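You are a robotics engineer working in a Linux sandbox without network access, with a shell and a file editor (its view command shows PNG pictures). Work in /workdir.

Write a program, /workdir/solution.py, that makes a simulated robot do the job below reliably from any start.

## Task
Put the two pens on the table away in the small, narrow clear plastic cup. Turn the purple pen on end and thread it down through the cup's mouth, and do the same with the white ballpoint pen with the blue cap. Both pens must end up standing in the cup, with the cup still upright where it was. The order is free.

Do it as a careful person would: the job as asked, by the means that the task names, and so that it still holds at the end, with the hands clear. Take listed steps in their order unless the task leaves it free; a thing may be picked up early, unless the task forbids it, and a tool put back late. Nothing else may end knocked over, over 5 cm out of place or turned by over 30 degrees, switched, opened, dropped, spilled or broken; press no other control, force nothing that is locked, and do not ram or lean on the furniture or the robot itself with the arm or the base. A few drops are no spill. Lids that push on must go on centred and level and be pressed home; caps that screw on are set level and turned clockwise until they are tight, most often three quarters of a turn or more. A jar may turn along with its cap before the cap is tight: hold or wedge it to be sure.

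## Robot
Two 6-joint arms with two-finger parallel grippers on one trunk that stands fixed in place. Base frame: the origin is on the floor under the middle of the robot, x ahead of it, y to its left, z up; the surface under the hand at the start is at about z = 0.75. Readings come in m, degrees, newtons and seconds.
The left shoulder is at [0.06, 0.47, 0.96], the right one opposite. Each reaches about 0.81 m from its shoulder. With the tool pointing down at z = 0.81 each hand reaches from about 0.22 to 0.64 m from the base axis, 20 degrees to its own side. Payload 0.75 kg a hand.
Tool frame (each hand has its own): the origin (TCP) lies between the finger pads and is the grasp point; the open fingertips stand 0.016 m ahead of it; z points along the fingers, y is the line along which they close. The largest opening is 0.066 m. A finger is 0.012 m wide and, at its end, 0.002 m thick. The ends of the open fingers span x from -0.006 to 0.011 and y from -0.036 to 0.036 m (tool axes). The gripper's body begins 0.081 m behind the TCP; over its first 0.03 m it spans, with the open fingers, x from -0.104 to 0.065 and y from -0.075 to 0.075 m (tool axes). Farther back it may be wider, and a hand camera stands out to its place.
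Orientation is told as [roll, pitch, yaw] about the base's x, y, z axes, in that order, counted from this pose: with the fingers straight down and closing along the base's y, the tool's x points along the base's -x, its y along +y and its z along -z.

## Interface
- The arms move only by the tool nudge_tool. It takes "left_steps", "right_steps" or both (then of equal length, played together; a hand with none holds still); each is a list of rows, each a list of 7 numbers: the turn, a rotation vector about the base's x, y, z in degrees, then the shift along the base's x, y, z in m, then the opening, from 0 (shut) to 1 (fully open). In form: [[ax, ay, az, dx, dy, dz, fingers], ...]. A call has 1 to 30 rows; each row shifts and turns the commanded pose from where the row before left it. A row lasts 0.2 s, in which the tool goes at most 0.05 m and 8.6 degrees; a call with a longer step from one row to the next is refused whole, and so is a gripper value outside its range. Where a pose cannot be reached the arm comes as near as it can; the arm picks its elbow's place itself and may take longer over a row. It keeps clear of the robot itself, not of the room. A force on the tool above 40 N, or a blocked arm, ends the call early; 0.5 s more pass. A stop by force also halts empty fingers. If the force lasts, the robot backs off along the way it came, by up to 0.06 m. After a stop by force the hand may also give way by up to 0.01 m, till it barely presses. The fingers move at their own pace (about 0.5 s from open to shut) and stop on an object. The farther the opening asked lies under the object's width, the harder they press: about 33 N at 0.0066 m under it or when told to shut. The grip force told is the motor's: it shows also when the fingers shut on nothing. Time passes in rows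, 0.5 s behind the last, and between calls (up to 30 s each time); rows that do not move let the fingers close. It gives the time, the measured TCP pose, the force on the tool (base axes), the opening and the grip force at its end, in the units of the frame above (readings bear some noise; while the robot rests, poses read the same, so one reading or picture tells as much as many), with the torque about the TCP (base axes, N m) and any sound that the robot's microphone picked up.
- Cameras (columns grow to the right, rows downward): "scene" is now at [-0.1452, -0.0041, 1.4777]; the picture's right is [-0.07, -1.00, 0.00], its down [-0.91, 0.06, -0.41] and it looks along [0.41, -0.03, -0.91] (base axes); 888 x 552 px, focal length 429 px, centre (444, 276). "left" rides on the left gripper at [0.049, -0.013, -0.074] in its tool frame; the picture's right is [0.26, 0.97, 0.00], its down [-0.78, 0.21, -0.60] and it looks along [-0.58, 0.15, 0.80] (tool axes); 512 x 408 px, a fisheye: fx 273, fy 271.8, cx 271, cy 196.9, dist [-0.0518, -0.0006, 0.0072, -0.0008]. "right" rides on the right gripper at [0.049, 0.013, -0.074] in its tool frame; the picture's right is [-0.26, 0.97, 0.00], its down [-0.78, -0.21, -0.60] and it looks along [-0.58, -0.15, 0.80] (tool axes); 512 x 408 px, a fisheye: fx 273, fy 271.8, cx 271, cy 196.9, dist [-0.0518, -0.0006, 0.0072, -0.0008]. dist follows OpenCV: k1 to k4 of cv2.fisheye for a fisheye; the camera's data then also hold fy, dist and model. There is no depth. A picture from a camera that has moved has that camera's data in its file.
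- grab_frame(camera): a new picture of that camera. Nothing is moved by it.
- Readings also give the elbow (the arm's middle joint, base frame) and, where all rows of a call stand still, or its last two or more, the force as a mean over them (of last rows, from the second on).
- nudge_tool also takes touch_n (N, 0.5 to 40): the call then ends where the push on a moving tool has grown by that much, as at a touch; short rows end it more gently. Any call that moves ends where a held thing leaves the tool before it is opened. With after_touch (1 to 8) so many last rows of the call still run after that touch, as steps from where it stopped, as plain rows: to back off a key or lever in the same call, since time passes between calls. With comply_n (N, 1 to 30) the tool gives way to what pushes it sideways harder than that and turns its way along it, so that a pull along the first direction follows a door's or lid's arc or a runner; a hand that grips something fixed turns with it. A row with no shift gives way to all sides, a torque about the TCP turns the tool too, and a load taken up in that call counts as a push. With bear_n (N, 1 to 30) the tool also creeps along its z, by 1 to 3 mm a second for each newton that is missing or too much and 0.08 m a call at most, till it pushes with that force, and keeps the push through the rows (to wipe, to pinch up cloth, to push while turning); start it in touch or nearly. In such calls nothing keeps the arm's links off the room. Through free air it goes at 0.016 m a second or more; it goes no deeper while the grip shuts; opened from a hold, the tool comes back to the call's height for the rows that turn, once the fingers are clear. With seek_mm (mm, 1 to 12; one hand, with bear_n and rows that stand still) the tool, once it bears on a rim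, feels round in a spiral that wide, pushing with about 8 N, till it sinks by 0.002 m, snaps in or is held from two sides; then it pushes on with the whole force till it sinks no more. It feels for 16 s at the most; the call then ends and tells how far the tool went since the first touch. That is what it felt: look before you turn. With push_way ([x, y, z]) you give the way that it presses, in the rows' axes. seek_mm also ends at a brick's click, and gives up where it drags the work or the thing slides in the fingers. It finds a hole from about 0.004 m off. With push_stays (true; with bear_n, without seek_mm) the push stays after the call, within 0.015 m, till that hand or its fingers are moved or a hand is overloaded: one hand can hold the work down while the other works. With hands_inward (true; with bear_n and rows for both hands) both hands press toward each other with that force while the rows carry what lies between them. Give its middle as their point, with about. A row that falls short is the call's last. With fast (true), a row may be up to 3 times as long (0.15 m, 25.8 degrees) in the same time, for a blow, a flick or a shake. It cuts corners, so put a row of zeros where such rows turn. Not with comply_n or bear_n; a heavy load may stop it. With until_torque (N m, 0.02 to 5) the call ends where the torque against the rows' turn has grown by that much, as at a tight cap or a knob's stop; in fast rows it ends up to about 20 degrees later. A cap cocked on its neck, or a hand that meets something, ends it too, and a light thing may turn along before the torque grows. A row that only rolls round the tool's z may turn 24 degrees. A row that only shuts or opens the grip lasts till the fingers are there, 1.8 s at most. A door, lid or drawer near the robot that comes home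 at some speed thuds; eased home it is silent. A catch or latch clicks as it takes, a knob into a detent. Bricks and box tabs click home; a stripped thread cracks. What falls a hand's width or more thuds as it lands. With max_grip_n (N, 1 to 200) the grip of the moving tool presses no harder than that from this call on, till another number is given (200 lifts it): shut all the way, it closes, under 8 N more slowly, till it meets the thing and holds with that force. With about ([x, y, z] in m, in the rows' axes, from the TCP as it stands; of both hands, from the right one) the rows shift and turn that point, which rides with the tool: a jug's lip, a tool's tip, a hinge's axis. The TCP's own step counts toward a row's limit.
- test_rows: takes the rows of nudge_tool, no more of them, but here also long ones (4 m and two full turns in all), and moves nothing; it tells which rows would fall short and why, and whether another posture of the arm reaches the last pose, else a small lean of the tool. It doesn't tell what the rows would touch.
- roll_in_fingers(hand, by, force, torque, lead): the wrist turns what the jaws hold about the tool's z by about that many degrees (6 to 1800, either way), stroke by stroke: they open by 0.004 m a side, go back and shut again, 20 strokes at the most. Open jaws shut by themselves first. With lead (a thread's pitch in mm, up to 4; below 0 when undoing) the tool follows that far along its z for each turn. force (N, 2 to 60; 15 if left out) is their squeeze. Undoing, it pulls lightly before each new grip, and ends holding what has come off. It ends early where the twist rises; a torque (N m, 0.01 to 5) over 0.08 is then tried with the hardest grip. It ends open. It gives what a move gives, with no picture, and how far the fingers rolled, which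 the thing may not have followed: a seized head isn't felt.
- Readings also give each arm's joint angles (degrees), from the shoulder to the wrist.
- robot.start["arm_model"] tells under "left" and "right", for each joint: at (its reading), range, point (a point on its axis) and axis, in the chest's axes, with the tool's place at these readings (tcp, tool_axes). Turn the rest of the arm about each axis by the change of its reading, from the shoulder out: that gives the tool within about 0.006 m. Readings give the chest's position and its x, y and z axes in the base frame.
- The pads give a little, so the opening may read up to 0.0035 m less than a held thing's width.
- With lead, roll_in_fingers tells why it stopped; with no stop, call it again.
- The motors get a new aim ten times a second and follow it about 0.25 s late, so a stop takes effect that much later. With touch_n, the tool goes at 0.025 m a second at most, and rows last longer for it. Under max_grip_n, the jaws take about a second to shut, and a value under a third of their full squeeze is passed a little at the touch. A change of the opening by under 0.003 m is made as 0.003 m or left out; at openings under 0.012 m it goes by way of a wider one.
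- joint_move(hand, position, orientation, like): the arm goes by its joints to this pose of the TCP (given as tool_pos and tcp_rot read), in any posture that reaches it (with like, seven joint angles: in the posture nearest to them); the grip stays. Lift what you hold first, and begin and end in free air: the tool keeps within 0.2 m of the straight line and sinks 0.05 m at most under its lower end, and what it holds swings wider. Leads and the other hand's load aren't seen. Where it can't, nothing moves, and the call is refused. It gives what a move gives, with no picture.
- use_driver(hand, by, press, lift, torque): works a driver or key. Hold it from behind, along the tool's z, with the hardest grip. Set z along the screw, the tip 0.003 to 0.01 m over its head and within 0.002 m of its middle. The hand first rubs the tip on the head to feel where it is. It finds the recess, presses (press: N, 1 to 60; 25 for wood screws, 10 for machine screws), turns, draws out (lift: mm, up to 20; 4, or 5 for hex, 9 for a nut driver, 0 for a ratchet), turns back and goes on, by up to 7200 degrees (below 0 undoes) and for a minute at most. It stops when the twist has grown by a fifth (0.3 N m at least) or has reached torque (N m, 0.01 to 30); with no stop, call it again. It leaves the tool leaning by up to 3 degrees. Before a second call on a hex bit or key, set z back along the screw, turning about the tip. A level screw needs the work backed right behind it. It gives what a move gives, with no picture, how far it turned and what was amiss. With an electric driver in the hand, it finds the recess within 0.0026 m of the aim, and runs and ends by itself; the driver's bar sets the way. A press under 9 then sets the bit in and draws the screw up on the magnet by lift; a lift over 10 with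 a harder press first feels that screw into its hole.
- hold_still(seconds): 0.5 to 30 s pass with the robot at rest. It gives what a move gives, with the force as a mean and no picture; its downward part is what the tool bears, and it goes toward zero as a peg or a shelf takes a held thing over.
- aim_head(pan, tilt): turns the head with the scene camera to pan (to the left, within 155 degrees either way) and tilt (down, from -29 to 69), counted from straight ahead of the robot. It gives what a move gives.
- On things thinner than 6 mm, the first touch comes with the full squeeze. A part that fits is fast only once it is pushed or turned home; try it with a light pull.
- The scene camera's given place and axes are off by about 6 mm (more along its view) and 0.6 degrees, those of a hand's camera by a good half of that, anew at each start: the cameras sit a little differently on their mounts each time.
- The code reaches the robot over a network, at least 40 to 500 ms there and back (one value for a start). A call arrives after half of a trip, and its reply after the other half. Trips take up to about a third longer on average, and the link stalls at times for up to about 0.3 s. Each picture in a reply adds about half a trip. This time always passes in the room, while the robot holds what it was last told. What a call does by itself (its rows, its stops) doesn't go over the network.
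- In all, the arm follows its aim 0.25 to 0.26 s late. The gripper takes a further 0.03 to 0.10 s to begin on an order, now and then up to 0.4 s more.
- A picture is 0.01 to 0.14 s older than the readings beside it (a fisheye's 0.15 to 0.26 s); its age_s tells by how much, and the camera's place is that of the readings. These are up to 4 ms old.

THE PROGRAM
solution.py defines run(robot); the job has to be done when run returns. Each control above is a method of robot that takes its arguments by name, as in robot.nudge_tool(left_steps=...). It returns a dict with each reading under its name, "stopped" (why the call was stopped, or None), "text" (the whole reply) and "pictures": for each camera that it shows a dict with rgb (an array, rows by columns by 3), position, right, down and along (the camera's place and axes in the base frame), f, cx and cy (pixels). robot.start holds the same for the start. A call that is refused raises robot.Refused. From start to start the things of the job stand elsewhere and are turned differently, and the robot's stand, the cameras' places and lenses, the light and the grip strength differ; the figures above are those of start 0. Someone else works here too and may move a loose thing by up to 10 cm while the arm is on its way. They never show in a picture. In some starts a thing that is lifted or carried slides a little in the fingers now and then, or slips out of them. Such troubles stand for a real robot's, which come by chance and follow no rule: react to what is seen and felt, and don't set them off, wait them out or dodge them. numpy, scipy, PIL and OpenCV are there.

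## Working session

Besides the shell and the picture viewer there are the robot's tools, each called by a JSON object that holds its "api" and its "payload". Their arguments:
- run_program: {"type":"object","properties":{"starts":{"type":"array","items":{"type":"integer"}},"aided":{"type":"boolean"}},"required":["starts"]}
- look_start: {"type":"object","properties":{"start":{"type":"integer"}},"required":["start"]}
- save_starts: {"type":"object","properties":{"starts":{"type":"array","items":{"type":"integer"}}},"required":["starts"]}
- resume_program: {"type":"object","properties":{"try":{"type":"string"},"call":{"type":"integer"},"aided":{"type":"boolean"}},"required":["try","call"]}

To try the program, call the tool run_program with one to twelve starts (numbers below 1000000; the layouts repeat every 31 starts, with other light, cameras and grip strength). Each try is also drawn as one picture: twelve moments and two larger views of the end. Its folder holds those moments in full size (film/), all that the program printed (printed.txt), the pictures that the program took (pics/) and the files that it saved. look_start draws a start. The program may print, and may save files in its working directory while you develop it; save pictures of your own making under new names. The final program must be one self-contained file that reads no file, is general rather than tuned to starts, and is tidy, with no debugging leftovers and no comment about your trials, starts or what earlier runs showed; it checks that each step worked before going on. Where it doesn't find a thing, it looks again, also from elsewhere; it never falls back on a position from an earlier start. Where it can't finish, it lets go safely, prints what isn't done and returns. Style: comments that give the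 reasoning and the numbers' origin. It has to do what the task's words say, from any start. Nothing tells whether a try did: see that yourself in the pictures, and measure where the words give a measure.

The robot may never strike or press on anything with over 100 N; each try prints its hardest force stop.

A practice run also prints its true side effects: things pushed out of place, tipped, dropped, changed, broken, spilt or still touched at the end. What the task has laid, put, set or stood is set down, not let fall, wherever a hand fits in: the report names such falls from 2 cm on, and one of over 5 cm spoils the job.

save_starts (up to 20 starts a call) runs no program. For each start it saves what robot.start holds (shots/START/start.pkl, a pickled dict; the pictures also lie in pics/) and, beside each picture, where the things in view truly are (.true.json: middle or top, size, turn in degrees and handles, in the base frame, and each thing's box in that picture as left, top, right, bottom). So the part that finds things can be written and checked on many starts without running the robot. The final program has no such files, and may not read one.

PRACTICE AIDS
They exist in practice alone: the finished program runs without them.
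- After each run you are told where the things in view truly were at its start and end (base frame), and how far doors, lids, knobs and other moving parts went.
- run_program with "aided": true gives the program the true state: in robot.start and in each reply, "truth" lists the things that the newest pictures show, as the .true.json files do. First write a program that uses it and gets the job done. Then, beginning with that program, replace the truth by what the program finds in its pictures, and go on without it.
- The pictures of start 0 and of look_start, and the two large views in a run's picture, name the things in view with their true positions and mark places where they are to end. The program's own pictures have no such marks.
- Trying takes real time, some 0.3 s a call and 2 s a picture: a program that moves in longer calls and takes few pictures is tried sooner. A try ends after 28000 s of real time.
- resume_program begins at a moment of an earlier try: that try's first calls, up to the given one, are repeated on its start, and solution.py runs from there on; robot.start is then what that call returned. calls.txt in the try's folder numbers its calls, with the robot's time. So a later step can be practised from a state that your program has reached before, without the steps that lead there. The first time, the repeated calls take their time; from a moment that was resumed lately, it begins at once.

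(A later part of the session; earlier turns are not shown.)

```bash
cd /workdir && cat src/b_vision.py
```

```text
# ---------------------------------------------------------------- pictures
class View:
    """A picture with its camera, and the colour measures that the things are found by."""

    def __init__(self, picture):
        self.lens = picture
        self.position = np.array(picture["position"], float)
        u, _, vt = np.linalg.svd(np.column_stack([picture[k] for k in ("right", "down", "along")]))
        self.axes = u @ vt
        rgb = picture["rgb"].astype(np.float32)
        red, green, blue = cv2.split(cv2.GaussianBlur(rgb, (0, 0), 0.6))

        def excess(a, b):  # ratios hold in any light; the 20 calms the grain in the dark
            return (a - b) / (a + b + 20)

        self.warm = excess(red, blue)       # wood has 0.3 to 0.5; the cup's grey walls take some away
        self.red = np.log(red + 20)
        self.wood = 2 * self.warm + 0.7 * self.red
        self.purple = np.minimum(excess(blue, green), excess(red, green))
        self.blue = np.minimum(excess(blue, red), 2 * np.minimum(excess(blue, green), excess(green, red) + 0.1))
        self.white = np.log(np.minimum(np.minimum(red, green), blue) + 20)
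        self.light = np.log(green + 20)
        # The robot is dark and has no colour; so has the rim of the fisheye's picture.
        top = np.maximum(np.maximum(red, green), blue)
        self.hidden = ((top < 0.42 * np.median(top[self.warm > 0.15]) + 10) & (np.abs(self.warm) < 0.14)
                       & (self.purple < 0.08)).astype(np.float32)

    def moved(self, shift, twist):
        other = copy.copy(self)
        other.position, other.axes = self.position + shift, turn(twist) @ self.axes
        return other

    def bend(self, angle):
        return angle * np.polyval([*self.lens["dist"][::-1], 1.0], angle ** 2)

    def project(self, points):
        v = (points - self.position) @ self.axes
        if self.lens.get("model") == "fisheye":
            r = np.maximum(np.hypot(v[..., 0], v[..., 1]), 1e-9)
            scale = self.bend(np.minimum(np.arctan2(r, v[..., 2]), 1.6)) / r
        else:
            scale = 1 / np.maximum(v[..., 2], 1e-6)
        focal = [self.lens["f"], self.lens.get("fy", self.lens["f"])]
        return v[..., :2] * scale[..., None] * focal + [self.lens["cx"], self.lens["cy"]]

    def on_level(self, pixels, height):
        """Where the rays through these pixels meet the level plane at this height."""
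        m = (pixels - [self.lens["cx"], self.lens["cy"]]) / [self.lens["f"], self.lens.get("fy", self.lens["f"])]
        r = np.maximum(np.linalg.norm(m, axis=-1, keepdims=True), 1e-9)
        angle = np.arctan(r)
        if self.lens.get("model") == "fisheye":
            angles = np.linspace(0, 1.6, 400)
            angle = np.interp(r, self.bend(angles), angles)
        rays = np.concatenate([m / r * np.sin(angle), np.cos(angle)], -1) @ self.axes.T
        return self.position + rays * (height - self.position[2]) / np.minimum(rays[..., 2:], -1e-6)

    def pixel_size(self, point):
        return size(point - self.position) / self.lens["f"]

    def bare(self):
        """1 where the picture shows plain wood: warm in colour and without sharp edges."""
        rough = cv2.morphologyEx(self.light, cv2.MORPH_GRADIENT, np.ones((3, 3)))
        return ((self.warm > 0.12) & (rough < 0.14) & (self.purple < 0.05)).astype(np.float32)


def sample(image, pixels, outside=0.0):
    """The image's values at these pixels, of any array shape."""
    order = [pixels[..., 1] - 0.5, pixels[..., 0] - 0.5]  # a pixel's middle lies at its index + 0.5
    return ndimage.map_coordinates(image, order, order=1, cval=outside)


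# ---------------------------------------------------------------- the cup
def cup_outline(view, foot, count):
    """Pixels and outward normals of the cup's outline: foot, far rim, two sides and near rim, count of each."""
    foot = foot[..., None, :]
    to_eye = view.position - foot
    near = unit(flat(to_eye))
    across = np.cross(UP, near)
    # The cone's sides are seen where its surface is tangent to the line of sight.
    slope = (CUP_RIM - CUP_FOOT) / CUP_HEIGHT
    edge = np.arccos(np.minimum(0.97, (CUP_FOOT + slope * to_eye[..., 2]) / np.linalg.norm(flat(to_eye), axis=-1)))
    steps, ones = (np.arange(count) + 0.5) / count, np.ones(count)
    near_arc, far_arc = edge * (2 * steps - 1), edge + 2 * (np.pi - edge) * steps
    angles = np.concatenate([near_arc, far_arc, edge * ones, -edge * ones, near_arc], -1)
    heights = CUP_HEIGHT * np.concatenate([0 * ones, ones, steps, steps, ones])[:, None]
    outward = np.cos(angles)[..., None] * near + np.sin(angles)[..., None] * across
    points = foot + heights * UP + (CUP_FOOT + slope * heights) * outward
    tangents = np.cross(UP, outward)
    sides = np.s_[..., 2 * count:4 * count, :]
    tangents[sides] = UP + slope * outward[sides]
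    pixels = view.project(points)
    normals = unit(view.project(points + 1e-4 * tangents) - pixels)[..., ::-1] * [1, -1]
    normals *= np.sign(np.sum(normals * (view.project(points + 1e-4 * outward) - pixels), -1, keepdims=True))
    return pixels, normals


def cup_edge(view, pixels, normals, reach):
    """0 to 1: how much the picture looks like the cup's edge here. Inside, the wood looks duller."""
    inner, outer = pixels - reach * normals, pixels + reach * normals
    step = np.maximum(sample(view.wood, outer) - sample(view.wood, inner) - 0.03, 0)
    as_light = np.clip(3 - np.abs(sample(view.light, inner) - sample(view.light, outer)) / 0.2, 0, 1)
    return step / (step + 0.12) * as_light * (sample(view.purple, inner) < 0.08)


def cup_score(view, foot, reach):
    """0 to 1; high only where foot, rim and both sides show, and even wood lies round the lower half."""
    pixels, normals = cup_outline(view, foot, 10)
    parts = cup_edge(view, pixels, normals, reach).reshape(*foot.shape[:-1], 5, 10).mean(-1)[..., :4]
    score = np.exp(np.log(parts + [0.02, 0.2, 0.05, 0.05]) @ [0.3, 0.2, 0.25, 0.25])
    low = np.r_[0:10, 20:26, 30:36]
    for side in (-1.5, 3):
        ring = pixels[..., low, :] + side * reach * normals[..., low, :]
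        for image, usual in ((view.warm, 0.08), (view.light, 0.25)):
            values = sample(image, ring)
            score *= np.mean(1 / (1 + ((values - np.median(values, -1)[..., None]) / usual) ** 4), -1) ** 0.7
    return score * np.clip(np.median(sample(view.warm, ring), -1) / 0.1, 0, 1)


def cup_marks(view, foot, reach):
    """The outline's pixels as found within reach of the expected ones, with normals and weights.

    The walls take away red right from their outer edge on, and the rim is a thin pale line."""
    pixels, normals = cup_outline(view, foot, 24)
    offsets = np.linspace(-reach, reach, 41)

    def beside(image, by):
        return sample(image, pixels[:, None] + (offsets[:, None] + by) * normals[:, None])

    edge = beside(view.red, 1.2) - beside(view.red, -1.2) + 0.3 * (beside(view.warm, 1.2) - beside(view.warm, -1.2))
    line = 3 * (beside(view.white, 0) - np.maximum(beside(view.white, 1.8), beside(view.white, -1.8)))
    marks = np.where(np.repeat([False, True, False, False, True], 24)[:, None], line, edge).clip(0)
    peaks = (marks - 0.8 * marks.max(1, keepdims=True)).clip(0) + 1e-9
    # The robot and the pens have edges of their own.
    clear = np.all([beside(image, 0).max(1) < 0.1 for image in (view.hidden, view.purple, view.blue)], 0)
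    found = pixels + normals * (peaks @ offsets / peaks.sum(1))[:, None]
    return found, normals, clear * marks.max(1) / (marks.max(1) + 0.1)


def fit_outline(model, x, reach):
    """Fits the outline to the pictures. model(x) gives (views, foot); x counts in standard deviations."""
    for reach in (reach, 0.6 * reach, 2, 1.5):
        views, foot = model(x)
        marks = [cup_marks(view, foot, reach) for view in views]

        def misses(x):
            views, foot = model(x)
            return np.concatenate([0.7 * x] + [  # by the arctan, stray marks count little
                weights * np.arctan(3 / reach * np.sum((cup_outline(view, foot, 24)[0] - found) * normals, -1))
                for view, (found, normals, weights) in zip(views, marks)])

        x = least_squares(misses, x, max_nfev=20).x
    return model(x)


def fit_cup(views, foot):
    return fit_outline(lambda x: (views, foot + 0.005 * np.append(x, 0)), np.zeros(2), 3)[1]


def find_cup(view, middle, span):
    """The likeliest place of the cup's foot within span of middle in the scene picture, and its score."""
    ticks = np.arange(-span, span, 0.003)
    feet = middle + np.stack(np.meshgrid(ticks, ticks, [0.0]), -1).reshape(-1, 3)
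    scores = cup_score(view, feet, 2.0)
    return fit_cup([view], feet[scores.argmax()]), scores.max()


def anchor(view, foot):
    """A hand camera's view, with its pose mended so that the cup stands at foot, and the cup's score.

    The readings give that pose only to some 0.015 m and 4 degrees; from the mended one,
    what is near the cup is measured against the cup itself."""
    sight = unit(foot - view.position)
    across = unit(np.cross(sight, UP))
    ticks = np.arange(-0.06, 0.06, 0.003)
    grid = np.stack(np.meshgrid(ticks, ticks, [-0.02, 0, 0.02]), -1).reshape(-1, 3)
    feet = foot + grid @ [across, np.cross(across, sight), sight]
    rolls = (-5, 0, 5)
    scores = np.array([cup_score(view.moved(0, roll * sight), feet, 3.0) for roll in rolls])
    k, best = np.unravel_index(scores.argmax(), scores.shape)
    seen = feet[best] - view.position
    shift = (size(foot - view.position) - size(seen)) * sight
    twist = rotvec(swing(seen, sight) @ turn(rolls[k] * sight))
    (mended,), _ = fit_outline(lambda x: ([view.moved(0.015 * x[:3], 4 * x[3:])], foot), np.append(shift / 0.015, twist / 4), 6)
    return mended, cup_score(mended, foot, 2.5)


# ---------------------------------------------------------------- the pens
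MARK_STEP = 0.003  # a pen's middle line is marked about once in two pixels


class Pen:
    """A pen's middle and axis; the white one's axis points to its cap."""

    def __init__(self, kind, middle, axis):
        self.kind, self.middle, self.axis = kind, middle, unit(axis)
        self.radius = PEN_RADIUS[kind]

    def ends(self):
        """The lower end and the upper one."""
        half = PEN_LENGTH / 2 * self.axis * (1 if self.axis[2] >= 0 else -1)
        return self.middle - half, self.middle + half

    def out_of(self, place, axes):
        """This pen, given in the axes of a tool with this pose, in the base frame."""
        return Pen(self.kind, place + axes @ self.middle, axes @ self.axis)

    def into(self, place, axes):
        return Pen(self.kind, axes.T @ (self.middle - place), axes.T @ self.axis)

    def colours(self, eye):
        """Which colour runs from where to where along the axis, as seen from eye."""
        sight = self.middle - eye
        # Seen at a slant, the near surface shows shifted against the axis, and the ends bulge.
        slant = np.clip(self.radius * (self.axis @ sight) / size(np.cross(self.axis, sight)), -0.006, 0.006)
        end, collar = PEN_LENGTH / 2 + 0.7 * abs(slant), PEN_LENGTH / 2 - CAP_LENGTH + slant
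        return {"purple": (-end, end)} if self.kind == "purple" else {"blue": (collar, end), "white": (-end, collar)}


def upright(kind, foot=np.zeros(3), way=1):
    """A pen that stands in the middle of the cup."""
    return Pen(kind, foot + (CUP_FLOOR + PEN_LENGTH / 2) * UP, way * UP)


def bar(view, colour, pixels, radius, blur, resting):
    """Two measures, 0 to 1, over a strip of pixels: a bar of this colour has its middle here,
    and the colour itself is here. radius and blur count in the strip's columns."""
    values = sample(getattr(view, colour), pixels)
    if colour == "white":
        warm = np.abs(sample(view.warm, pixels))
        fits = np.clip((0.3 - warm) / 0.1, 0, 1) * (1 - sample(view.hidden, pixels))
        # In the hand's shade the barrel is no lighter than wood, only less warm. But so is the cup's wall.
        values = values if resting else values - 1.5 * warm
        # The purple pen has a pale pink fringe, which would stand out against it like a white bar.
        pink = np.clip(sample(view.purple, pixels) / 0.04, 0, 1)
        fits, values = fits * (1 - pink), values + pink * (np.median(values) + 0.2 - values).clip(0)
    else:
        fits = np.clip((values - 0.03) / 0.06, 0, 1)
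        values = np.clip(values, 0, 0.25) * 4

    def beside(columns):
        return ndimage.shift(values, (0, columns), order=1, mode="nearest")

    inner, outer = max(radius - blur, 0.3 * radius), radius + blur
    # Both edges have to show; the border of something wide has only one.
    step = np.sqrt((beside(inner) - beside(outer)).clip(0) * (beside(-inner) - beside(-outer)).clip(0))
    strength = ndimage.uniform_filter1d(fits, int(2 * inner) | 1, axis=1) * 1.25 * step / (step + 0.25)
    return strength, strength if colour == "white" else fits


def trace(view, pen, reach, lean, resting):
    """Looks for the pen within reach (m) and lean (degrees) of where it is expected.

    Returns how much of each colour shows (m), and what the view tells, as rows (normal, s, point, sigma):
    the pen's axis, at s from its middle, lies in the plane through point."""
    along_step, side_step = 0.001, 0.0005
    across = unit(np.cross(pen.axis, pen.middle - view.position))
    steepest = np.tan(np.radians(lean))
    n, m = int((PEN_LENGTH / 2 + reach) / along_step) + 8, int((reach + 0.09 * steepest + 0.015) / side_step)
    s, u = np.arange(-n, n + 1) * along_step, np.arange(-m, m + 1) * side_step
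    shifts = np.flatnonzero(np.abs(s) <= reach)
    # The picture is drawn anew on a plane through the pen: there a pen is a straight bar of its true size.
    pixels = view.project(pen.middle + s[:, None, None] * pen.axis + u[:, None] * across)
    pixel = view.pixel_size(pen.middle)
    other_pen = sample(view.blue if pen.kind == "purple" else view.purple, pixels) > 0.1
    shows = 1 - np.maximum(sample(view.hidden, pixels, 1.0), other_pen)
    runs = pen.colours(view.position)
    bars = {colour: bar(view, colour, pixels, pen.radius / side_step, max(1.3 * pixel, 0.0013) / side_step, resting) for colour in runs}

    def votes(slope, which):
        """For each shift along and across, the votes of a pen with this slope."""
        k = slope * along_step / side_step
        total = -3 * ((s[shifts, None] ** 2 + u ** 2) / reach ** 2 + (slope / steepest) ** 2) - 1e3 * (np.abs(u) > reach)
        for colour, (start, end) in runs.items():
            # A missing colour speaks against a place, unless something hides it. White may vanish in glare.
            vote = 0.5 * (bars[colour][which] - 0.3 * shows) if colour == "white" else bars[colour][which] - 0.45 * shows
            summed = cv2.warpAffine(vote, np.array([[1, -k, k * n], [0, 1, 0]]), vote.shape[::-1]).cumsum(0)
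            total = total + summed[shifts + round(end / along_step)] - summed[shifts + round(start / along_step)]
        return total

    slope = max(np.linspace(-steepest, steepest, 2 * int(lean / 0.6) + 1), key=lambda slope: votes(slope, 0).max())
    column = votes(slope, 0).max(0).argmax()
    profile = votes(slope, 1)[:, column]
    chance = np.exp(profile - profile.max())
    shift = np.average(s[shifts], weights=chance)
    doubt = np.sqrt(np.average((s[shifts] - shift) ** 2, weights=chance))

    def ray(along, side):
        return unit(pen.middle + along * pen.axis + side * across - view.position)

    axis, to_middle = unit(pen.axis + slope * across), ray(shift, u[column] + slope * shift)
    rows = [(unit(axis - (axis @ to_middle) * to_middle), 0.0, view.position, 2 * pixel + doubt)]
    seen = dict.fromkeys(runs, 0.0)
    for colour, (start, end) in runs.items():
        marks = []
        for i in np.flatnonzero((s > shift + start + 0.003) & (s < shift + end - 0.003))[::round(MARK_STEP / along_step)]:
            near = bars[colour][0][i] * (np.abs(u - u[column] - slope * s[i]) < 0.001 + 1.5 * pixel)
            if near.max() > 0.3:
                side = np.average(u, weights=(near - 0.7 * near.max()).clip(0))
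                marks.append((unit(np.cross(axis, ray(s[i], side))), s[i] - shift, view.position, 1.5 * pixel / near.max()))
        if len(marks) >= 6:  # fewer may be glints or grain
            rows += marks
            seen[colour] = MARK_STEP * len(marks)
    return seen, rows


def fuse(expected, rows, doubt, resting):
    """The pen that fits these rows best, each end held to the expected one with that doubt (m).

    The lower end of a resting pen keeps its height; so do both ends if it lies."""
    half = PEN_LENGTH / 2
    for s, normal in itertools.product((-half, half), np.eye(3)):
        supported = resting and normal[2] and s * expected.axis[2] < 0.01
        rows = rows + [(normal, s, expected.middle + s * expected.axis, 1e-5 if supported else doubt)]
    matrix = np.array([np.concatenate([normal, s * normal]) / sigma for normal, s, _, sigma in rows])
    wanted = np.array([normal @ point / sigma for normal, _, point, sigma in rows])
    axis = expected.axis
    for _ in range(3):  # the last row keeps the axis of unit length
        x = np.linalg.lstsq(np.vstack([matrix, np.r_[0, 0, 0, 1e4 * axis]]), np.append(wanted, 1e4), rcond=None)[0]
        axis = unit(x[3:])
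    return Pen(expected.kind, x[:3], axis)


def measure(views, expected, reach, lean, resting=False):
    """The pen near the expected one, and for each view that shows it, how much of each colour (m).

    Behind a held pen lies the room, with white bars of its own: there a view counts only if it shows the cap."""
    pen = expected
    for share in (1.0, 0.5, 0.25):  # each round searches closer round the result of the last
        traces = [trace(view, pen, max(reach * share, 0.008), max(lean * share, 5), resting) for view in views]
        good = [(seen, rows) for seen, rows in traces if sum(seen.values()) and (resting or seen.get("blue", 1))]
        pen = fuse(expected, [row for _, rows in good for row in rows], reach, resting)
    return pen, [seen for seen, _ in good]


def find_lying(view, kind, cup):
    """The pen of this kind that lies on the table in this picture, or None."""
    mask = (view.purple if kind == "purple" else view.blue) > 0.12
    count, labels = cv2.connectedComponents(mask.astype(np.uint8))
    best, most = None, 0.6 * PEN_LENGTH
    for label in np.flatnonzero(np.bincount(labels.ravel())[1:] >= 12) + 1:
        points = view.on_level(np.argwhere(labels == label)[:, ::-1] + 0.5, TABLE + PEN_RADIUS[kind])
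        middle = points.mean(0)
        _, spread, axes = np.linalg.svd(points - middle, full_matrices=False)
        length, width = spread[:2] * np.sqrt(12 / len(points))
        if not (0.1 < middle[0] < 0.9 and abs(middle[1]) < 0.65 and 0.02 < length < 0.2 and width < 0.03):
            continue
        for axis in [axes[0]] if kind == "purple" else [axes[0], -axes[0]]:
            behind = 0.0 if kind == "purple" else (PEN_LENGTH - CAP_LENGTH) / 2
            pen, seen = measure([view], Pen(kind, middle - behind * axis, axis), 0.025, 20, resting=True)
            # A pen in the cup looks like one that lies behind it and points at its foot.
            in_cup = segment_distance(cup, pen.middle - 0.11 * pen.axis, pen.middle + 0.11 * pen.axis) < CUP_RIM and (
                (pen.middle - cup) @ flat(cup - view.position) > 0)
            if seen and sum(seen[0].values()) > most and min(seen[0].values()) > 0.02 and not in_cup:
                best, most = pen, sum(seen[0].values())
    return best


def find_standing(views, kind, cup):
    """The pen of this kind that stands in the cup, counted from the cup's foot, or None.

    One view is enough: in the other one, the second pen may hide it."""
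    best, most = None, 0.0
    for way in (1,) if kind == "purple" else (1, -1):
        # A pen that leans right across the cup is 22 degrees off upright, its middle 0.017 m off the cup's.
        pen = measure(views, upright(kind, cup, way), 0.024, 30, resting=True)[0]
        # Only the upper half counts, since a strip of the cup's wall can pass for the white barrel.
        shown = [MARK_STEP * sum(row[1] * way > 0 for row in trace(view, pen, 0.008, 5, True)[1]) for view in views]
        pen.middle = pen.middle - cup
        inside = max(size(flat(pen.middle)), size(flat(pen.ends()[0]))) < CUP_RIM
        if inside and max(shown) > 0.042 and sum(shown) > most:
            best, most = pen, sum(shown)
    return best
```

```bash
cd /workdir && cat src/c_plan.py
```

```text
# ---------------------------------------------------------------- plans
GRIP_FROM_MIDDLE = 0.054  # 0.018 m under the upper end: the fingers stay 0.05 m over the rim
PEN_AHEAD = 0.011         # a pen picked off the table lies so far ahead of the TCP
OPEN_GAP = 0.036          # 0.01 m of play on each side of the thicker pen
HOVER = 0.11              # the fingertips clear the clutter from here
OVER_PENS = 0.18          # over the table: 0.03 m above a pen that stands in the cup
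LET_GO = 0.006            # over the cup's floor; the cameras tell heights to about 0.004 m

# Balls (x, y, z, radius; tool axes) round the fingers, the rail, both cameras and the wrist.
HAND_BALLS = np.array([(0, side * y, z, r) for side in (-1, 1) for y, z, r in
                       [(0.019, 0.008, 0.008), (0.025, -0.02, 0.015), (0.033, -0.055, 0.022), (0.052, -0.1, 0.03)]]
                      + [(0, 0, -0.1, 0.035), (0.045, 0, -0.088, 0.026), (-0.08, 0, -0.11, 0.03),
                         (0, 0, -0.15, 0.04), (0, 0, -0.2, 0.04)])

Grasp = collections.namedtuple("Grasp", "cost hand end slant")


def balls(place, axes, held=None):
    """Middles and radii of the balls round a hand and its pen."""
    local = HAND_BALLS
    if held is not None:
        local = np.vstack([local, np.column_stack([np.linspace(*held.ends(), 7), np.full(7, 0.01)])])
    return place + local[:, :3] @ axes.T, local[:, 3]


def cup_room(points, radii, cup, filled):
    """Least distance of these balls from the cup and from where a pen in it may lean."""
    room = segment_distance(points, cup, cup + (CUP_HEIGHT - 0.01) * UP) - CUP_RIM
    if filled:
        room = np.minimum(room, segment_distance(points, cup, cup + (PEN_LENGTH - 0.02) * UP) - 0.035)
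    return float(np.min(room - radii))


def route(hand, start, goal, held, cup):
    """Postures from start to goal, with the shoulder raised on the way as far as clutter and cup ask."""
    def room(q):
        points, radii = balls(*forward(hand, q), held)
        over_clutter = np.min(points[:, 2] - radii) - CLUTTER
        return over_clutter if cup is None else min(over_clutter, cup_room(points, radii, cup, True) - 0.015)

    def shortfall(postures):
        # The ends themselves may be tighter than the 0.025 m that the way in between is to keep.
        legs = [min(room(q) for q in np.linspace(a, b, 25)) for a, b in zip(postures, postures[1:])]
        return max(0.0, 0.025 - legs[1], min(room(start), 0.025) - 0.005 - legs[0], min(room(goal), 0.025) - 0.005 - legs[2])

    shoulder = np.eye(6)[1]
    lifts = sorted(itertools.product((0, 8, 16, 26, 38), repeat=2), key=sum)
    return min(([start, start - a * shoulder, goal - b * shoulder, goal] for a, b in lifts), key=shortfall)


def grasp_pose(pen, end, slant):
    """Tool pose on a lying pen; end * axis is to point down later.

    The fingers slant toward that end, so that the wrist is higher than the TCP once the pen is upright.
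    That end lies on the side of the small camera, which then hangs less deep than the large one would."""
    down = end * pen.axis
    axes = pointing(bearing(-down), 90 + slant)
    return flat(pen.middle - GRIP_FROM_MIDDLE * down - PEN_AHEAD * axes[:, 2]) + (TABLE + FINGER_AHEAD) * UP, axes


def held_pen(kind, end, slant):
    """The pen in tool axes after such a grasp."""
    down = rot_y(-slant)[:, 0]
    return Pen(kind, PEN_AHEAD * UP + GRIP_FROM_MIDDLE * down, end * down)


def lower_end(held):
    """In tool axes; it is the end on the tool's +x side."""
    return held.middle + PEN_LENGTH / 2 * np.sign(held.axis[0]) * held.axis


def carrying(held, tip, up, axes):
    """The tool pose nearest to these axes with the held pen's lower end at tip and the pen along up."""
    axes = swing(axes @ (held.middle - lower_end(held)), up) @ axes
    return tip - axes @ lower_end(held), axes


def waiting_tip(cup, azimuth):
    """Where the pen waits, upright, while the cup is looked at."""
    return cup + OVER_PENS * UP - 0.11 * heading(azimuth)


def tight(room):
    """The cost of a gap: 1 at a touch, and falling off over the 0.003 m that a pen's place is uncertain by."""
    return np.exp(-room / 0.003)


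def over_first(floors, ups, radius, other, azimuth, slant):
    """Cost of holding the second pen on these lines, and how far over the floor it is let go.

    A finger that bears on the first pen's top levers the cup over, so it has to pass beside it or stop above it."""
    grip, top = PEN_LENGTH / 2 + GRIP_FROM_MIDDLE, other.ends()[1]
    to_top = top - floors - grip * ups
    behind = FINGER_AHEAD - PEN_AHEAD - to_top @ heading(azimuth)
    # A finger is a wedge: for each metre behind its tip it is 0.27 m thicker and reaches 0.17 m deeper.
    beside = np.abs(to_top @ heading(azimuth + 90)) - radius - 0.005 - 0.27 * behind.clip(0)
    room = np.maximum(-behind, beside) - other.radius
    underside = -0.007 + behind.clip(0) * (np.tan(np.radians(slant)) + ups @ heading(azimuth) - 0.17)
    needed = np.maximum(to_top[..., 2] - underside + 0.003, LET_GO)
    cost = np.minimum(tight(room), ((needed - LET_GO) / 0.015) ** 2)
    return cost, np.where(room < 0.003, needed, LET_GO)


def approaches(hand, kind, end, slant, cup, standing, eye):
    """(cost, azimuth) of the ways for this hand to hold its pen in the cup, the best first.

    Coming straight from the shoulder the wrist would be straight, and the rail would hide the pen from eye."""
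    held, ways = held_pen(kind, end, slant), []
    for aside in (12, 18, 24, 32, 42, -18, -28):
        azimuth = bearing(cup - SHOULDER[hand]) + MIRROR[hand] * aside
        level = pointing(azimuth, 0)
        # The loaded wrist sags, so the tool may have to be tipped up by 12 degrees to stand the pen upright.
        tipped = unit(UP - 0.2 * heading(azimuth))
        poses = [carrying(held, tip, up, level) for up in (UP, tipped)
                 for tip in (cup + 0.005 * heading(azimuth), cup + OVER_PENS * UP, waiting_tip(cup, azimuth))]
        points, radii = balls(*poses[1])
        in_sight = np.min(segment_distance(points, eye, cup + (OVER_PENS + 0.03) * UP) - radii)
        cost = max(strain(hand, *pose) for pose in poses) + abs(aside - 22) / 60 + max(0, 1 - in_sight / 0.02)
        for other in standing:
            floor = CUP_FLOOR * UP - 0.008 * unit(flat(other.middle))
            cost += 0.6 * over_first(floor, UP, held.radius, other, azimuth, slant)[0]
        ways.append((cost, azimuth))
    return sorted(way for way in ways if np.isfinite(way[0]))


def grasp_cost(hand, pen, end, slant, cup, standing, others):
    """What speaks against this grasp: the arm's reach, and the cup or another pen near the hand."""
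    place, axes = grasp_pose(pen, end, slant)
    cost = max(strain(hand, place, axes), strain(hand, place + HOVER * UP, axes)) + abs(slant - 10) / 30
    points, radii = balls(place, axes)
    rooms = [cup_room(*balls(place + h * UP, axes), cup, bool(standing)) for h in (0, 0.035, 0.07, HOVER)]
    rooms += [np.min(segment_distance(points, *other.ends()) - radii) - other.radius + 0.012 for other in others]
    return cost + 2 * max(0, 1 - min(rooms) / 0.045) ** 2 if min(rooms) > 0.004 else np.inf


def grasps(pen, cup, standing, others, view):
    """The ways to pick this pen up, the best first. One after which that hand cannot reach the cup costs 10 more."""
    found = []
    for hand, end, slant in itertools.product(HANDS, (1, -1), (5, 10, 18, 28)):
        cost = grasp_cost(hand, pen, end, slant, cup, standing, others)
        if np.isfinite(cost):
            ways = approaches(hand, pen.kind, end, slant, cup, standing, view.position)
            # What is not bare wood under the low parts of the hand may be in its way.
            points, radii = balls(*grasp_pose(pen, end, slant))
            under = flat(points[points[:, 2] - radii < CLUTTER]) + TABLE * UP
            under = under[segment_distance(under, *pen.ends()) > 0.016]
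            cost += 0.25 * np.sum(1 - sample(view.bare, view.project(under)))
            # With the blue cap down, the end that has to find the mouth is plain to see.
            cost += 0.5 * (pen.kind == "white" and end < 0)
            found.append(Grasp(cost + (ways[0][0] if ways else 10), hand, end, slant))
    return sorted(found)


def free_place(hand, kind, end, slant, cup, standing, others, view):
    """A bare place where this hand can lay its pen, and from where it is best taken to the cup."""
    places = []
    for x, y, azimuth in itertools.product(np.arange(0.3, 0.56, 0.04), np.arange(-0.28, 0.29, 0.04), range(0, 360, 45)):
        pen = Pen(kind, np.array([x, y, TABLE + PEN_RADIUS[kind]]), heading(azimuth))
        patch = np.linspace(-0.11, 0.11, 30)[:, None, None] * pen.axis + np.linspace(-0.05, 0.05, 15)[:, None] * heading(azimuth + 90)
        covered = 1 - sample(view.bare, view.project(pen.middle + patch)).mean()
        if covered < 0.1 and segment_distance(cup, *pen.ends()) > 0.08:
            cost = 30 * covered + grasp_cost(hand, pen, end, slant, cup, standing, others)
            places += [(cost + 3 * abs(y), pen)] if np.isfinite(cost) else []
    places = [(cost + min([g.cost for g in grasps(pen, cup, standing, others, view)] + [20]), pen)
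              for cost, pen in sorted(places, key=lambda place: place[0])[:30]]
    return min(places, key=lambda place: place[0])[1] if places else None


def lookouts(hand, cup):
    """Poses from which this hand's camera sees the cup and a pen above it between the open fingers."""
    poses = []
    for aside, height in ((10, 0.19), (28, 0.2), (-8, 0.22), (0, 0.17)):
        axes = pointing(bearing(cup - SHOULDER[hand]) + MIRROR[hand] * aside, 64)
        # The camera sits 0.013 m off the middle, so the gap between the fingers shows what lies a bit aside.
        place = cup + height * UP - 0.155 * unit(flat(axes[:, 2])) + MIRROR[hand] * 0.012 * axes[:, 1]
        for back in (0, 0.04, 0.08, 0.12):
            if strain(hand, place - back * unit(flat(axes[:, 2])), axes) < np.inf:
                poses.append((place - back * unit(flat(axes[:, 2])), axes))
                break
    return poses


def inner_radius(height):
    return CUP_FOOT - CUP_WALL + (CUP_RIM - CUP_FOOT) * height / CUP_HEIGHT


def first_stand(radius, azimuth):
    """(entry in the mouth, place on the floor, direction) for the first pen, counted from the cup's foot.

    It goes through the middle of the mouth toward the wall at azimuth, which leaves room for the second pen.
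    It keeps the cameras' error, 0.0045 m, from the wall: a cup that is pushed over springs back and flings it.
    A pen stands on its flat end; should it fall, its slight lean takes it to that wall."""
    out = heading(azimuth)
    return CUP_HEIGHT * UP, (CUP_FLOOR + LET_GO) * UP + (inner_radius(0) - radius - 0.0045) * out, unit(UP + 0.03 * out)


def second_stand(radius, other, azimuth, slant):
    """The same for the second pen: the line that keeps best clear of the wall and the first pen, fingers included."""
    ticks, leans = np.arange(-0.012, 0.0121, 0.0015), np.arange(-0.16, 0.161, 0.04)
    x, y, a, b = (g.ravel() for g in np.meshgrid(ticks, ticks, leans, leans))
    floors, ups = np.column_stack([x, y, np.full(len(x), CUP_FLOOR)]), np.column_stack([a, b, np.ones(len(x))])
    cost, heights = over_first(floors, ups, radius, other, azimuth, slant)
    cost += 12 * (a ** 2 + b ** 2)
    # Brushing the wall or the other pen does no harm, but a pen that lands on the rim tips the cup.
    for height, weight in ((CUP_FLOOR, 1), (CUP_HEIGHT, 10)):
        off = np.linalg.norm(flat(floors + (height - CUP_FLOOR) * ups), axis=1)
        cost += weight * tight(inner_radius(height) - radius - off)
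    for height in np.linspace(0.01, PEN_LENGTH, 8):
        cost += 0.25 * tight(segment_distance(floors + height * ups, *other.ends()) - other.radius - radius)
    best = cost.argmin()
    return floors[best] + (CUP_HEIGHT - CUP_FLOOR) * ups[best], floors[best] + heights[best] * ups[best], unit(ups[best])
```

```bash
cd /workdir && cat src/d_job.py; cat dev/logger.py
```

```text
# ---------------------------------------------------------------- the job
class Job:
    """One hand carries a pen; the other hand's camera and the scene camera guide it into the cup."""

    def __init__(self, robot):
        self.robot, self.readings = robot, dict(robot.start)
        self.arms = {hand: Arm(robot, hand, self.readings) for hand in HANDS}
        self.cup = None           # the middle of the cup's foot
        self.scene = None         # the last scene picture with both arms parked
        self.put_in = {}          # by kind, the pens that have left the table, as last known; counted from self.cup
        self.seen_in = []         # the kinds of pen that were seen standing in the cup at the last look
        self.grasp = None         # how the pen in hand was picked up
        self.next_azimuth = None  # from where the second pen is going to come
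        self.watcher = None       # (hand, shift, twist, cup's score) of the camera that is anchored on the cup
        self.failures = collections.Counter()

    @property
    def standing(self):
        return list(self.put_in.values())

    # ------------------------------------------------------------ moving
    def travel(self, arm, place, axes):
        goal = inverse(arm.hand, place, axes)
        if goal is None:
            raise Trouble(f"{arm.hand} arm: no posture for the next pose")
        if arm.joints[4] < 0:  # the wrist has flipped over; only joint_move brings it back
            above = arm.place + 0.05 * UP
            arm.joint_move(above, pointing(bearing(above - SHOULDER[arm.hand]), 70))
        start = inverse(arm.hand, arm.aim, arm.aim_axes)
        arm.sweep(route(arm.hand, arm.joints if start is None else start, goal, arm.held, self.cup))

    def park(self, *arms):
        """Straight ahead of its shoulder an arm hides nothing of the middle of the table."""
        for arm in arms or self.arms.values():
            place = SHOULDER[arm.hand] + [0.27, 0, 0.05]
            if size(arm.aim - place) > 0.005:
                self.travel(arm, place, pointing(0, 90))

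    def back_off(self, arm):
        """Leave table and cup from wherever the hand is: a held pen straight up, empty fingers up and backward."""
        if arm.held is None:
            arm.fingers(max(arm.gap, 0.027))
            arm.glide(0.035 * UP - 0.03 * arm.axes[:, 2], 0.01)
        points, radii = balls(arm.place, arm.axes, arm.held)
        rise = TABLE + (OVER_PENS if arm.held else HOVER) - np.min(points[:, 2] - radii)
        while rise > 0.005 and inverse(arm.hand, arm.aim + rise * UP, arm.aim_axes) is None:
            rise -= 0.01
        if rise > 0.005:
            arm.glide(rise * UP, 0.02)

    # ------------------------------------------------------------ looking
    def look(self, camera):
        return View(self.robot.grab_frame(camera=camera)["pictures"][camera])

    def table_views(self):
        """The scene picture; if that does not do, pictures from each hand over the table."""
        yield self.scene
        for arm, x in itertools.product(self.arms.values(), (0.28, 0.45)):
            if arm.held is None:
                arm.opening = 1.0
                self.travel(arm, np.array([x, -0.15 * MIRROR[arm.hand], 1.02]), pointing(0, 90))
                view = self.look(arm.hand)
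                self.park(arm)
                yield view

    def survey(self):
        """Park the arms, take the scene picture and find the cup."""
        self.park()
        self.scene = self.look("scene")
        for view in self.table_views():
            # The cup scores 0.55 to 0.85, other things and bare wood up to 0.45.
            cup, score = find_cup(view, np.array([0.48, 0, TABLE]), 0.32)
            if view is not self.scene and score > 0.5:
                cup = find_cup(self.scene, cup, 0.04)[0]
            elif self.cup is not None and score < 0.6:  # pens in the cup lower its score
                near, near_score = find_cup(view, self.cup, 0.015)
                cup, score = (near, near_score + 0.15) if near_score + 0.15 > score else (cup, score)
            if score > 0.47:
                self.cup = cup
                return
        self.failures["search"] += 1
        raise Trouble("no upright cup is to be seen")

    def cup_has_moved(self):
        """Someone may have moved the cup: follows it, unless an arm hides it."""
        cup, score = find_cup(self.look("scene"), self.cup, 0.14)
        if score < 0.5:
            return False
        moved, self.cup = size(cup - self.cup) > 0.015, cup
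        return moved

    def lying_pen(self, kind):
        for view in self.table_views():
            pen = find_lying(view, kind, self.cup)
            if pen is not None:
                return pen
        return None

    def watch(self, hand, skip=0):
        """Set this hand's camera on the cup. Glare beside the cup spoils the fit, so it tries several places."""
        arm, poses = self.arms[hand], lookouts(hand, self.cup)
        arm.opening = 1.0

        def anchored(pose):
            self.travel(arm, *pose)
            view = self.look(hand)
            mended, score = anchor(view, self.cup)
            self.watcher = hand, mended.position - view.position, rotvec(mended.axes @ view.axes.T), score
            return score

        scores = []
        for k in range(len(poses)):
            scores.append(anchored(poses[(k + skip) % len(poses)]))
            if scores[-1] > 0.45:
                return
        if max(scores, default=0) < 0.25 or anchored(poses[(np.argmax(scores) + skip) % len(poses)]) < 0.22:
            raise Trouble(f"the {hand} camera does not find the cup")

    def cup_views(self):
        """New pictures from the watching hand and the head. They follow the cup if it was nudged."""
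        hand, shift, twist, score = self.watcher
        views = [self.look(hand).moved(shift, twist), self.look("scene")]
        cup = fit_cup(views, self.cup)
        if cup_score(views[0], cup, 2.5) < 0.5 * score:
            raise Trouble("the cup is no longer as it stood")
        self.cup = cup
        return views

    def inspect(self):
        """Find out which of the pens that have left the table stand in the cup, and how."""
        self.seen_in = []
        views = self.cup_views()
        for kind in self.put_in:
            pen = find_standing(views, kind, self.cup)
            if pen:
                self.put_in[kind] = pen
                self.seen_in.append(kind)

    def see_held(self, arm, reach, lean, views_needed, weight):
        """Measure the held pen against the cup. Its place in the tool then takes in sag and slip alike."""
        pen, seen = measure(self.cup_views(), arm.held.out_of(arm.place, arm.axes), reach, lean)
        if len(seen) < views_needed:
            raise Trouble(f"the {pen.kind} pen is not to be seen in the hand")
        old, new = arm.held, pen.into(arm.place, arm.axes)
        arm.held = Pen(pen.kind, old.middle + weight * (new.middle - old.middle), old.axis + weight * (new.axis - old.axis))

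    # ------------------------------------------------------------ picking up
    def choose(self, pens):
        """The next pen and its grasp.

        The pen that a filled cup would hinder more goes first; else the white one, which the purple one would hide."""
        choices = []
        for pen in pens:
            others = [other for other in pens if other is not pen]
            now = grasps(pen, self.cup, self.standing, others, self.scene)
            later = [grasps(other, self.cup, [upright(pen.kind)], [], self.scene)[:1] for other in others]
            if now:
                grasp = min(now, key=lambda g: g.cost + 0.7 * self.failures[pen.kind, g.hand, g.end])
                cost = grasp.cost + sum(g[0].cost if g else 20 for g in later) + (pen.kind == "purple")
                choices.append((cost, pen, grasp, later))
        if not choices:
            self.failures["search"] += 1
            raise Trouble("no pen is seen where a hand can take it")
        _, pen, grasp, later = min(choices, key=lambda choice: choice[0])
        hand = later[0][0].hand if later and later[0] else grasp.hand
        self.next_azimuth = bearing(self.cup - SHOULDER[hand]) + MIRROR[hand] * 22
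        return pen, grasp

    def pick(self, pen, grasp):
        arm, planned = self.arms[grasp.hand], pen
        place, axes = grasp_pose(pen, grasp.end, grasp.slant)
        arm.opening = OPEN_GAP / FULL_GAP
        self.travel(arm, place + HOVER * UP, axes)
        if self.cup_has_moved():
            raise Trouble("the cup has been moved")
        # The hand's own camera sees the pen as it lies to the fingers, whatever the readings are off by.
        for height, reach in ((0.04, 0.04), (0.035, 0.025), (0.035, 0.025), (0.035, 0.025)):
            last, (pen, seen) = pen, measure([self.look(arm.hand)], pen, reach, 16, resting=True)
            if not seen:
                self.failures[pen.kind, grasp.hand, grasp.end] += 1
                raise Trouble(f"the {pen.kind} pen is not seen where it lay")
            if size(pen.middle - planned.middle) > 0.035 and not np.isfinite(
                    grasp_cost(arm.hand, pen, grasp.end, grasp.slant, self.cup, self.standing, [])):
                raise Trouble(f"the {pen.kind} pen has been moved")
            place, axes = grasp_pose(pen, grasp.end, grasp.slant)
            if height < 0.04 and size(pen.middle - last.middle) < 0.01:
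                break
            arm.go(place + height * UP, axes, step=0.02)
        arm.go(place + 0.012 * UP, axes, step=0.01)
        arm.touch_down()
        arm.fingers(0, rest=6, max_grip_n=22)
        if abs(arm.gap - 2 * pen.radius) > 0.0045:
            self.failures[pen.kind, grasp.hand, grasp.end] += 1
            raise Trouble(f"the fingers have missed the {pen.kind} pen")
        arm.held, self.grasp = held_pen(pen.kind, grasp.end, grasp.slant), grasp
        arm.glide(HOVER * UP, 0.02)

    def lay_down(self, arm):
        """Put the held pen on a bare part of the table, from where it can be taken better."""
        self.survey()
        kind, end, slant = arm.held.kind, self.grasp.end, self.grasp.slant
        others = [find_lying(self.scene, other, self.cup) for other in PEN_RADIUS if other != kind]
        pen = free_place(arm.hand, kind, end, slant, self.cup, self.standing, [p for p in others if p], self.scene)
        if pen is None:
            raise Trouble("there is no free place on the table")
        place, axes = grasp_pose(pen, end, slant)
        self.travel(arm, place + HOVER * UP, axes)
        arm.go(place + 0.012 * UP, axes)
        arm.touch_down()
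        arm.held = None
        self.back_off(arm)

    # ------------------------------------------------------------ putting in
    def bring(self, arm, tries):
        """Turn the pen on end beside the cup. Returns the hand's azimuth, or None if it cannot reach the cup."""
        for _ in range(3):
            ways = approaches(arm.hand, arm.held.kind, self.grasp.end, self.grasp.slant,
                              self.cup, self.standing, self.scene.position)
            if not ways:
                return None
            azimuth = ways[tries % min(len(ways), 3)][1]
            self.travel(arm, *carrying(arm.held, waiting_tip(self.cup, azimuth), UP, pointing(azimuth, 0)))
            if not self.cup_has_moved():
                return azimuth
        raise Trouble("the cup does not stay in one place")

    def steer(self, arm, tip, up, azimuth, **options):
        """Hold the pen along up with its lower end at tip, which counts from the cup's foot."""
        low, top = self.held_ends(arm)
        if angle_between(top - low, up) < 1.5:  # within the cameras' error; chasing that would swing the lower end
            up = top - low
        arm.go(*carrying(arm.held, self.cup + tip, up, pointing(azimuth, 0)), lower_end(arm.held), **options)

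    def held_ends(self, arm):
        return arm.held.out_of(arm.place - self.cup, arm.axes).ends()

    def line_up(self, arm, entry, up, inward, azimuth):
        """Bring the pen to rest over its entry in the mouth, coming in along inward, clear of a first pen's top."""
        # Sag can put the lower end 0.035 m and the pen 15 degrees off the readings, so the first look
        # is taken above all that could be hit.
        high, over = flat(entry) - 0.03 * inward + OVER_PENS * UP, entry + 0.018 * up
        self.steer(arm, high, up, azimuth, step=0.025, rounds=1)
        self.see_held(arm, 0.04, 24, views_needed=2, weight=1)
        self.steer(arm, high, up, azimuth, rounds=1)
        self.steer(arm, over + 0.4 * (high - over), up, azimuth)
        self.see_held(arm, 0.025, 14, views_needed=2, weight=1)
        for allowed in (0.002, 0.0025, 0.003, 0.0035, 0.004):  # the entry is 0.006 m or more clear of the rim
            self.steer(arm, over, up, azimuth, step=0.008)
            # Down here the first pen may hide this one from a camera. The looks scatter by 0.002 m, so they are averaged.
            self.see_held(arm, 0.016, 8, views_needed=1, weight=0.6)
            low, top = self.held_ends(arm)
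            if size(flat(low - over)) < allowed and abs(low[2] - over[2]) < 0.008 and angle_between(top - low, up) < 3:
                return
        raise Trouble(f"the {arm.held.kind} pen does not come to rest over the mouth")

    def thread(self, arm, entry, floor, up, azimuth):
        """Lower the pen through the mouth in steps of 0.01 m at most, till it is down or the hand is held up."""
        inside = entry - 0.015 * up
        tips = [*np.linspace(entry + 0.018 * up, inside, 5)[1:], *np.linspace(inside, floor, 7)[1:]]
        for k, tip in enumerate(tips):
            self.steer(arm, tip, up, azimuth, step=0.005, rounds=1)
            lag = self.held_ends(arm)[0][2] - tip[2]
            if lag > 0.007 and arm.push > 8:  # more than the joints' friction accounts for
                arm.shift(lag * UP)
                arm.glide(0.004 * UP, 0.01)
                if tip[2] + lag > CUP_FLOOR + 0.035:
                    raise Trouble(f"the {arm.held.kind} pen is held up on its way down")
                return
            if k == 3:  # only a check: in the cup, the readings tell the pen's place better than the cameras
                pen, seen = measure(self.cup_views(), arm.held.out_of(arm.place, arm.axes), 0.025, 10)
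                if len(seen) == 2 and size(flat(pen.ends()[0] - self.cup)) > CUP_RIM:
                    raise Trouble(f"the {pen.kind} pen has missed the mouth")

    def insert(self, arm, azimuth, tries):
        self.watch(next(hand for hand in HANDS if hand != arm.hand), tries)
        if self.standing:
            self.inspect()
            entry, floor, up = second_stand(arm.held.radius, self.standing[0], azimuth, self.grasp.slant)
            low, top = self.standing[0].ends()
            inward = unit(flat(0.25 * low + 0.75 * top - entry))
        else:
            entry, floor, up = first_stand(arm.held.radius, self.next_azimuth)
            inward = heading(azimuth)
        self.line_up(arm, entry, up, inward, azimuth)
        self.thread(arm, entry, floor, up, azimuth)
        self.put_in[arm.held.kind] = Pen(arm.held.kind, flat(floor) + upright(arm.held.kind).middle, UP)
        arm.held = None
        arm.fingers(arm.gap + 0.012, rest=4)  # no wider: the other pen may be near
        arm.glide(0.035 * UP - 0.035 * heading(azimuth), 0.008)
        arm.shift(0.06 * UP - 0.04 * heading(azimuth))
        self.park(arm)
        self.inspect()

    # ------------------------------------------------------------ the whole
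    def fetch(self):
        """Find the pens and pick one up. One that is not on the table may well have slipped into the cup."""
        self.survey()
        lying = {kind: None if kind in self.seen_in else self.lying_pen(kind) for kind in PEN_RADIUS}
        self.put_in = {kind: self.put_in.get(kind, upright(kind)) for kind in lying if lying[kind] is None}
        if len(self.put_in) > len(self.seen_in):
            tries = self.failures["search"]
            self.watch(sorted(HANDS, key=lambda hand: size(self.cup - SHOULDER[hand]))[tries % 2], tries // 2)
            self.inspect()
            self.park()
        if len(self.seen_in) < 2:
            self.failures["insert"] = 0
            self.pick(*self.choose([pen for pen in lying.values() if pen]))

    def deliver(self, arm):
        """Take the held pen to the cup. After three tries, or if this hand cannot get there, it is grasped anew."""
        tries = self.failures["insert"]
        self.failures["insert"] += 1
        if tries:
            self.survey()
        azimuth = self.bring(arm, tries) if tries < 3 else None
        if azimuth is None:
            self.failures[arm.held.kind, arm.hand, self.grasp.end] += 1
            self.lay_down(arm)
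        else:
            self.insert(arm, azimuth, tries)

    def holder(self):
        return next((arm for arm in self.arms.values() if arm.held), None)

    def clear_away(self):
        for arm in self.arms.values():
            try:
                if arm.place[2] < 1.0 or arm.held:
                    self.back_off(arm)
                self.park(arm)
            except Trouble as trouble:
                print(trouble)

    def do(self):
        self.robot.aim_head(pan=0, tilt=50)  # the whole table, with the cup near the picture's middle
        for _ in range(30):  # four steps if nothing goes wrong
            try:
                if self.holder():
                    self.deliver(self.holder())
                else:
                    self.fetch()
            except Trouble as trouble:
                print("Starting this step anew:", trouble)
                self.clear_away()
            if len(self.seen_in) == 2 or self.failures["search"] == 3:
                break
        try:
            if self.holder():
                self.lay_down(self.holder())
        except Trouble as trouble:
            print(trouble)
        self.clear_away()
        for kind in PEN_RADIUS:
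            done = kind in self.seen_in
            print(f"The {kind} pen stands in the cup." if done else f"Not done: the {kind} pen is not seen in the cup.")


def run(robot):
    Job(robot).do()


import pickle as _pk, builtins as _bi, inspect as _in, traceback as _tb
_out=open('out.txt','w');_S={}
_NAME={'purple':'gel pen','white':'ballpoint pen','cup':'water measure'}
def _p(*a):
    _bi.print('[%d]'%len(_S['r'].log),*a,file=_out);_out.flush()
def print(*a,**k):
    _p('PRINT',*a);_bi.print(len(_S['r'].log),*[str(x)[:160] for x in a])
class _Log:
    def __init__(s,r): s._r=r;s.start=r.start;s.Refused=r.Refused;s.log=[];s.T={}
    def __getattr__(s,n):
        def f(**kw):
            o=getattr(s._r,n)(**kw)
            tag='/'.join(x.function for x in _in.stack(0)[1:8][::-1] if x.function not in('f','w','fetch','deliver','do','step','run','_run','look','play','<module>'))
            s.log.append((n,tag,kw,o))
            for t in o.get('truth') or []: s.T[t['name']]=t
            if o.get('stopped'): _p('STOP',o['stopped'][:200])
            return o
        return f
def _tr(k):
    T=_S['r'].T
    if _NAME[k] not in T or _NAME['cup'] not in T or 'centre' not in T[_NAME[k]] or 'centre' not in T[_NAME['cup']]: return None
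    c=np.array(T[_NAME['cup']]['centre']);c[2]=.75
    return np.array(T[_NAME[k]]['centre'])-c
def _wrap(name,show):
    f=globals()[name]
    def w(*a,**k):
        o=f(*a,**k);show(o,*a,**k);return o
    globals()[name]=w
def _m(o,views,e,reach,lean,resting=False):
    if _in.stack(0)[2].function=='find_lying': return
    p,seen=o;j=_S['j'];sn=[[round(x*1e3) for x in y.values()] for y in seen]
    if resting and abs(e.axis[2])<.1: _p('hover',p.kind,'d',(p.middle-e.middle)*1e3,'turn %.1f'%(bearing(p.axis)-bearing(e.axis)),sn);return
    t=_tr(p.kind);lo,hi=p.ends()
    _p(_in.stack(0)[2].function,p.kind,'tip',(lo-j.cup)*1e3,'lean',np.degrees((hi-lo)[:2]/(hi-lo)[2]),'dtip',(lo-e.ends()[0])*1e3,sn,'' if t is None else 'ERR %s'%((p.middle-j.cup-t)*1e3),'cup',j.cup[:2]*1e3)
_wrap('measure',_m)
_wrap('anchor',lambda o,v,f:_p('anchor %.2f'%o[1],(o[0].position-v.position)*1e3,rotvec(o[0].axes@v.axes.T)))
_wrap('find_cup',lambda o,v,m,s:_p('cup %.2f'%o[1],o[0][:2]*1e3,s))
_wrap('second_stand',lambda o,r,ot,az,sl:_p('second',o[0][:2]*1e3,o[1]*1e3,np.degrees(o[2][:2]),'az',round(az)))
_pick=Job.pick
def _pk2(s,pen,g):
    _p('pick',pen.kind,pen.middle[:2]*1e3,g);_pick(s,pen,g);_p('gap',s.arms[g.hand].gap)
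Job.pick=_pk2
def run(robot):
    np.set_printoptions(suppress=True,linewidth=200,precision=1)
    r=_S['r']=_Log(robot);j=_S['j']=Job(r)
    try: j.do()
    except Exception: _p(_tb.format_exc());raise
    finally: _pk.dump((r.start,r.log),open('log.pkl','wb'))
```

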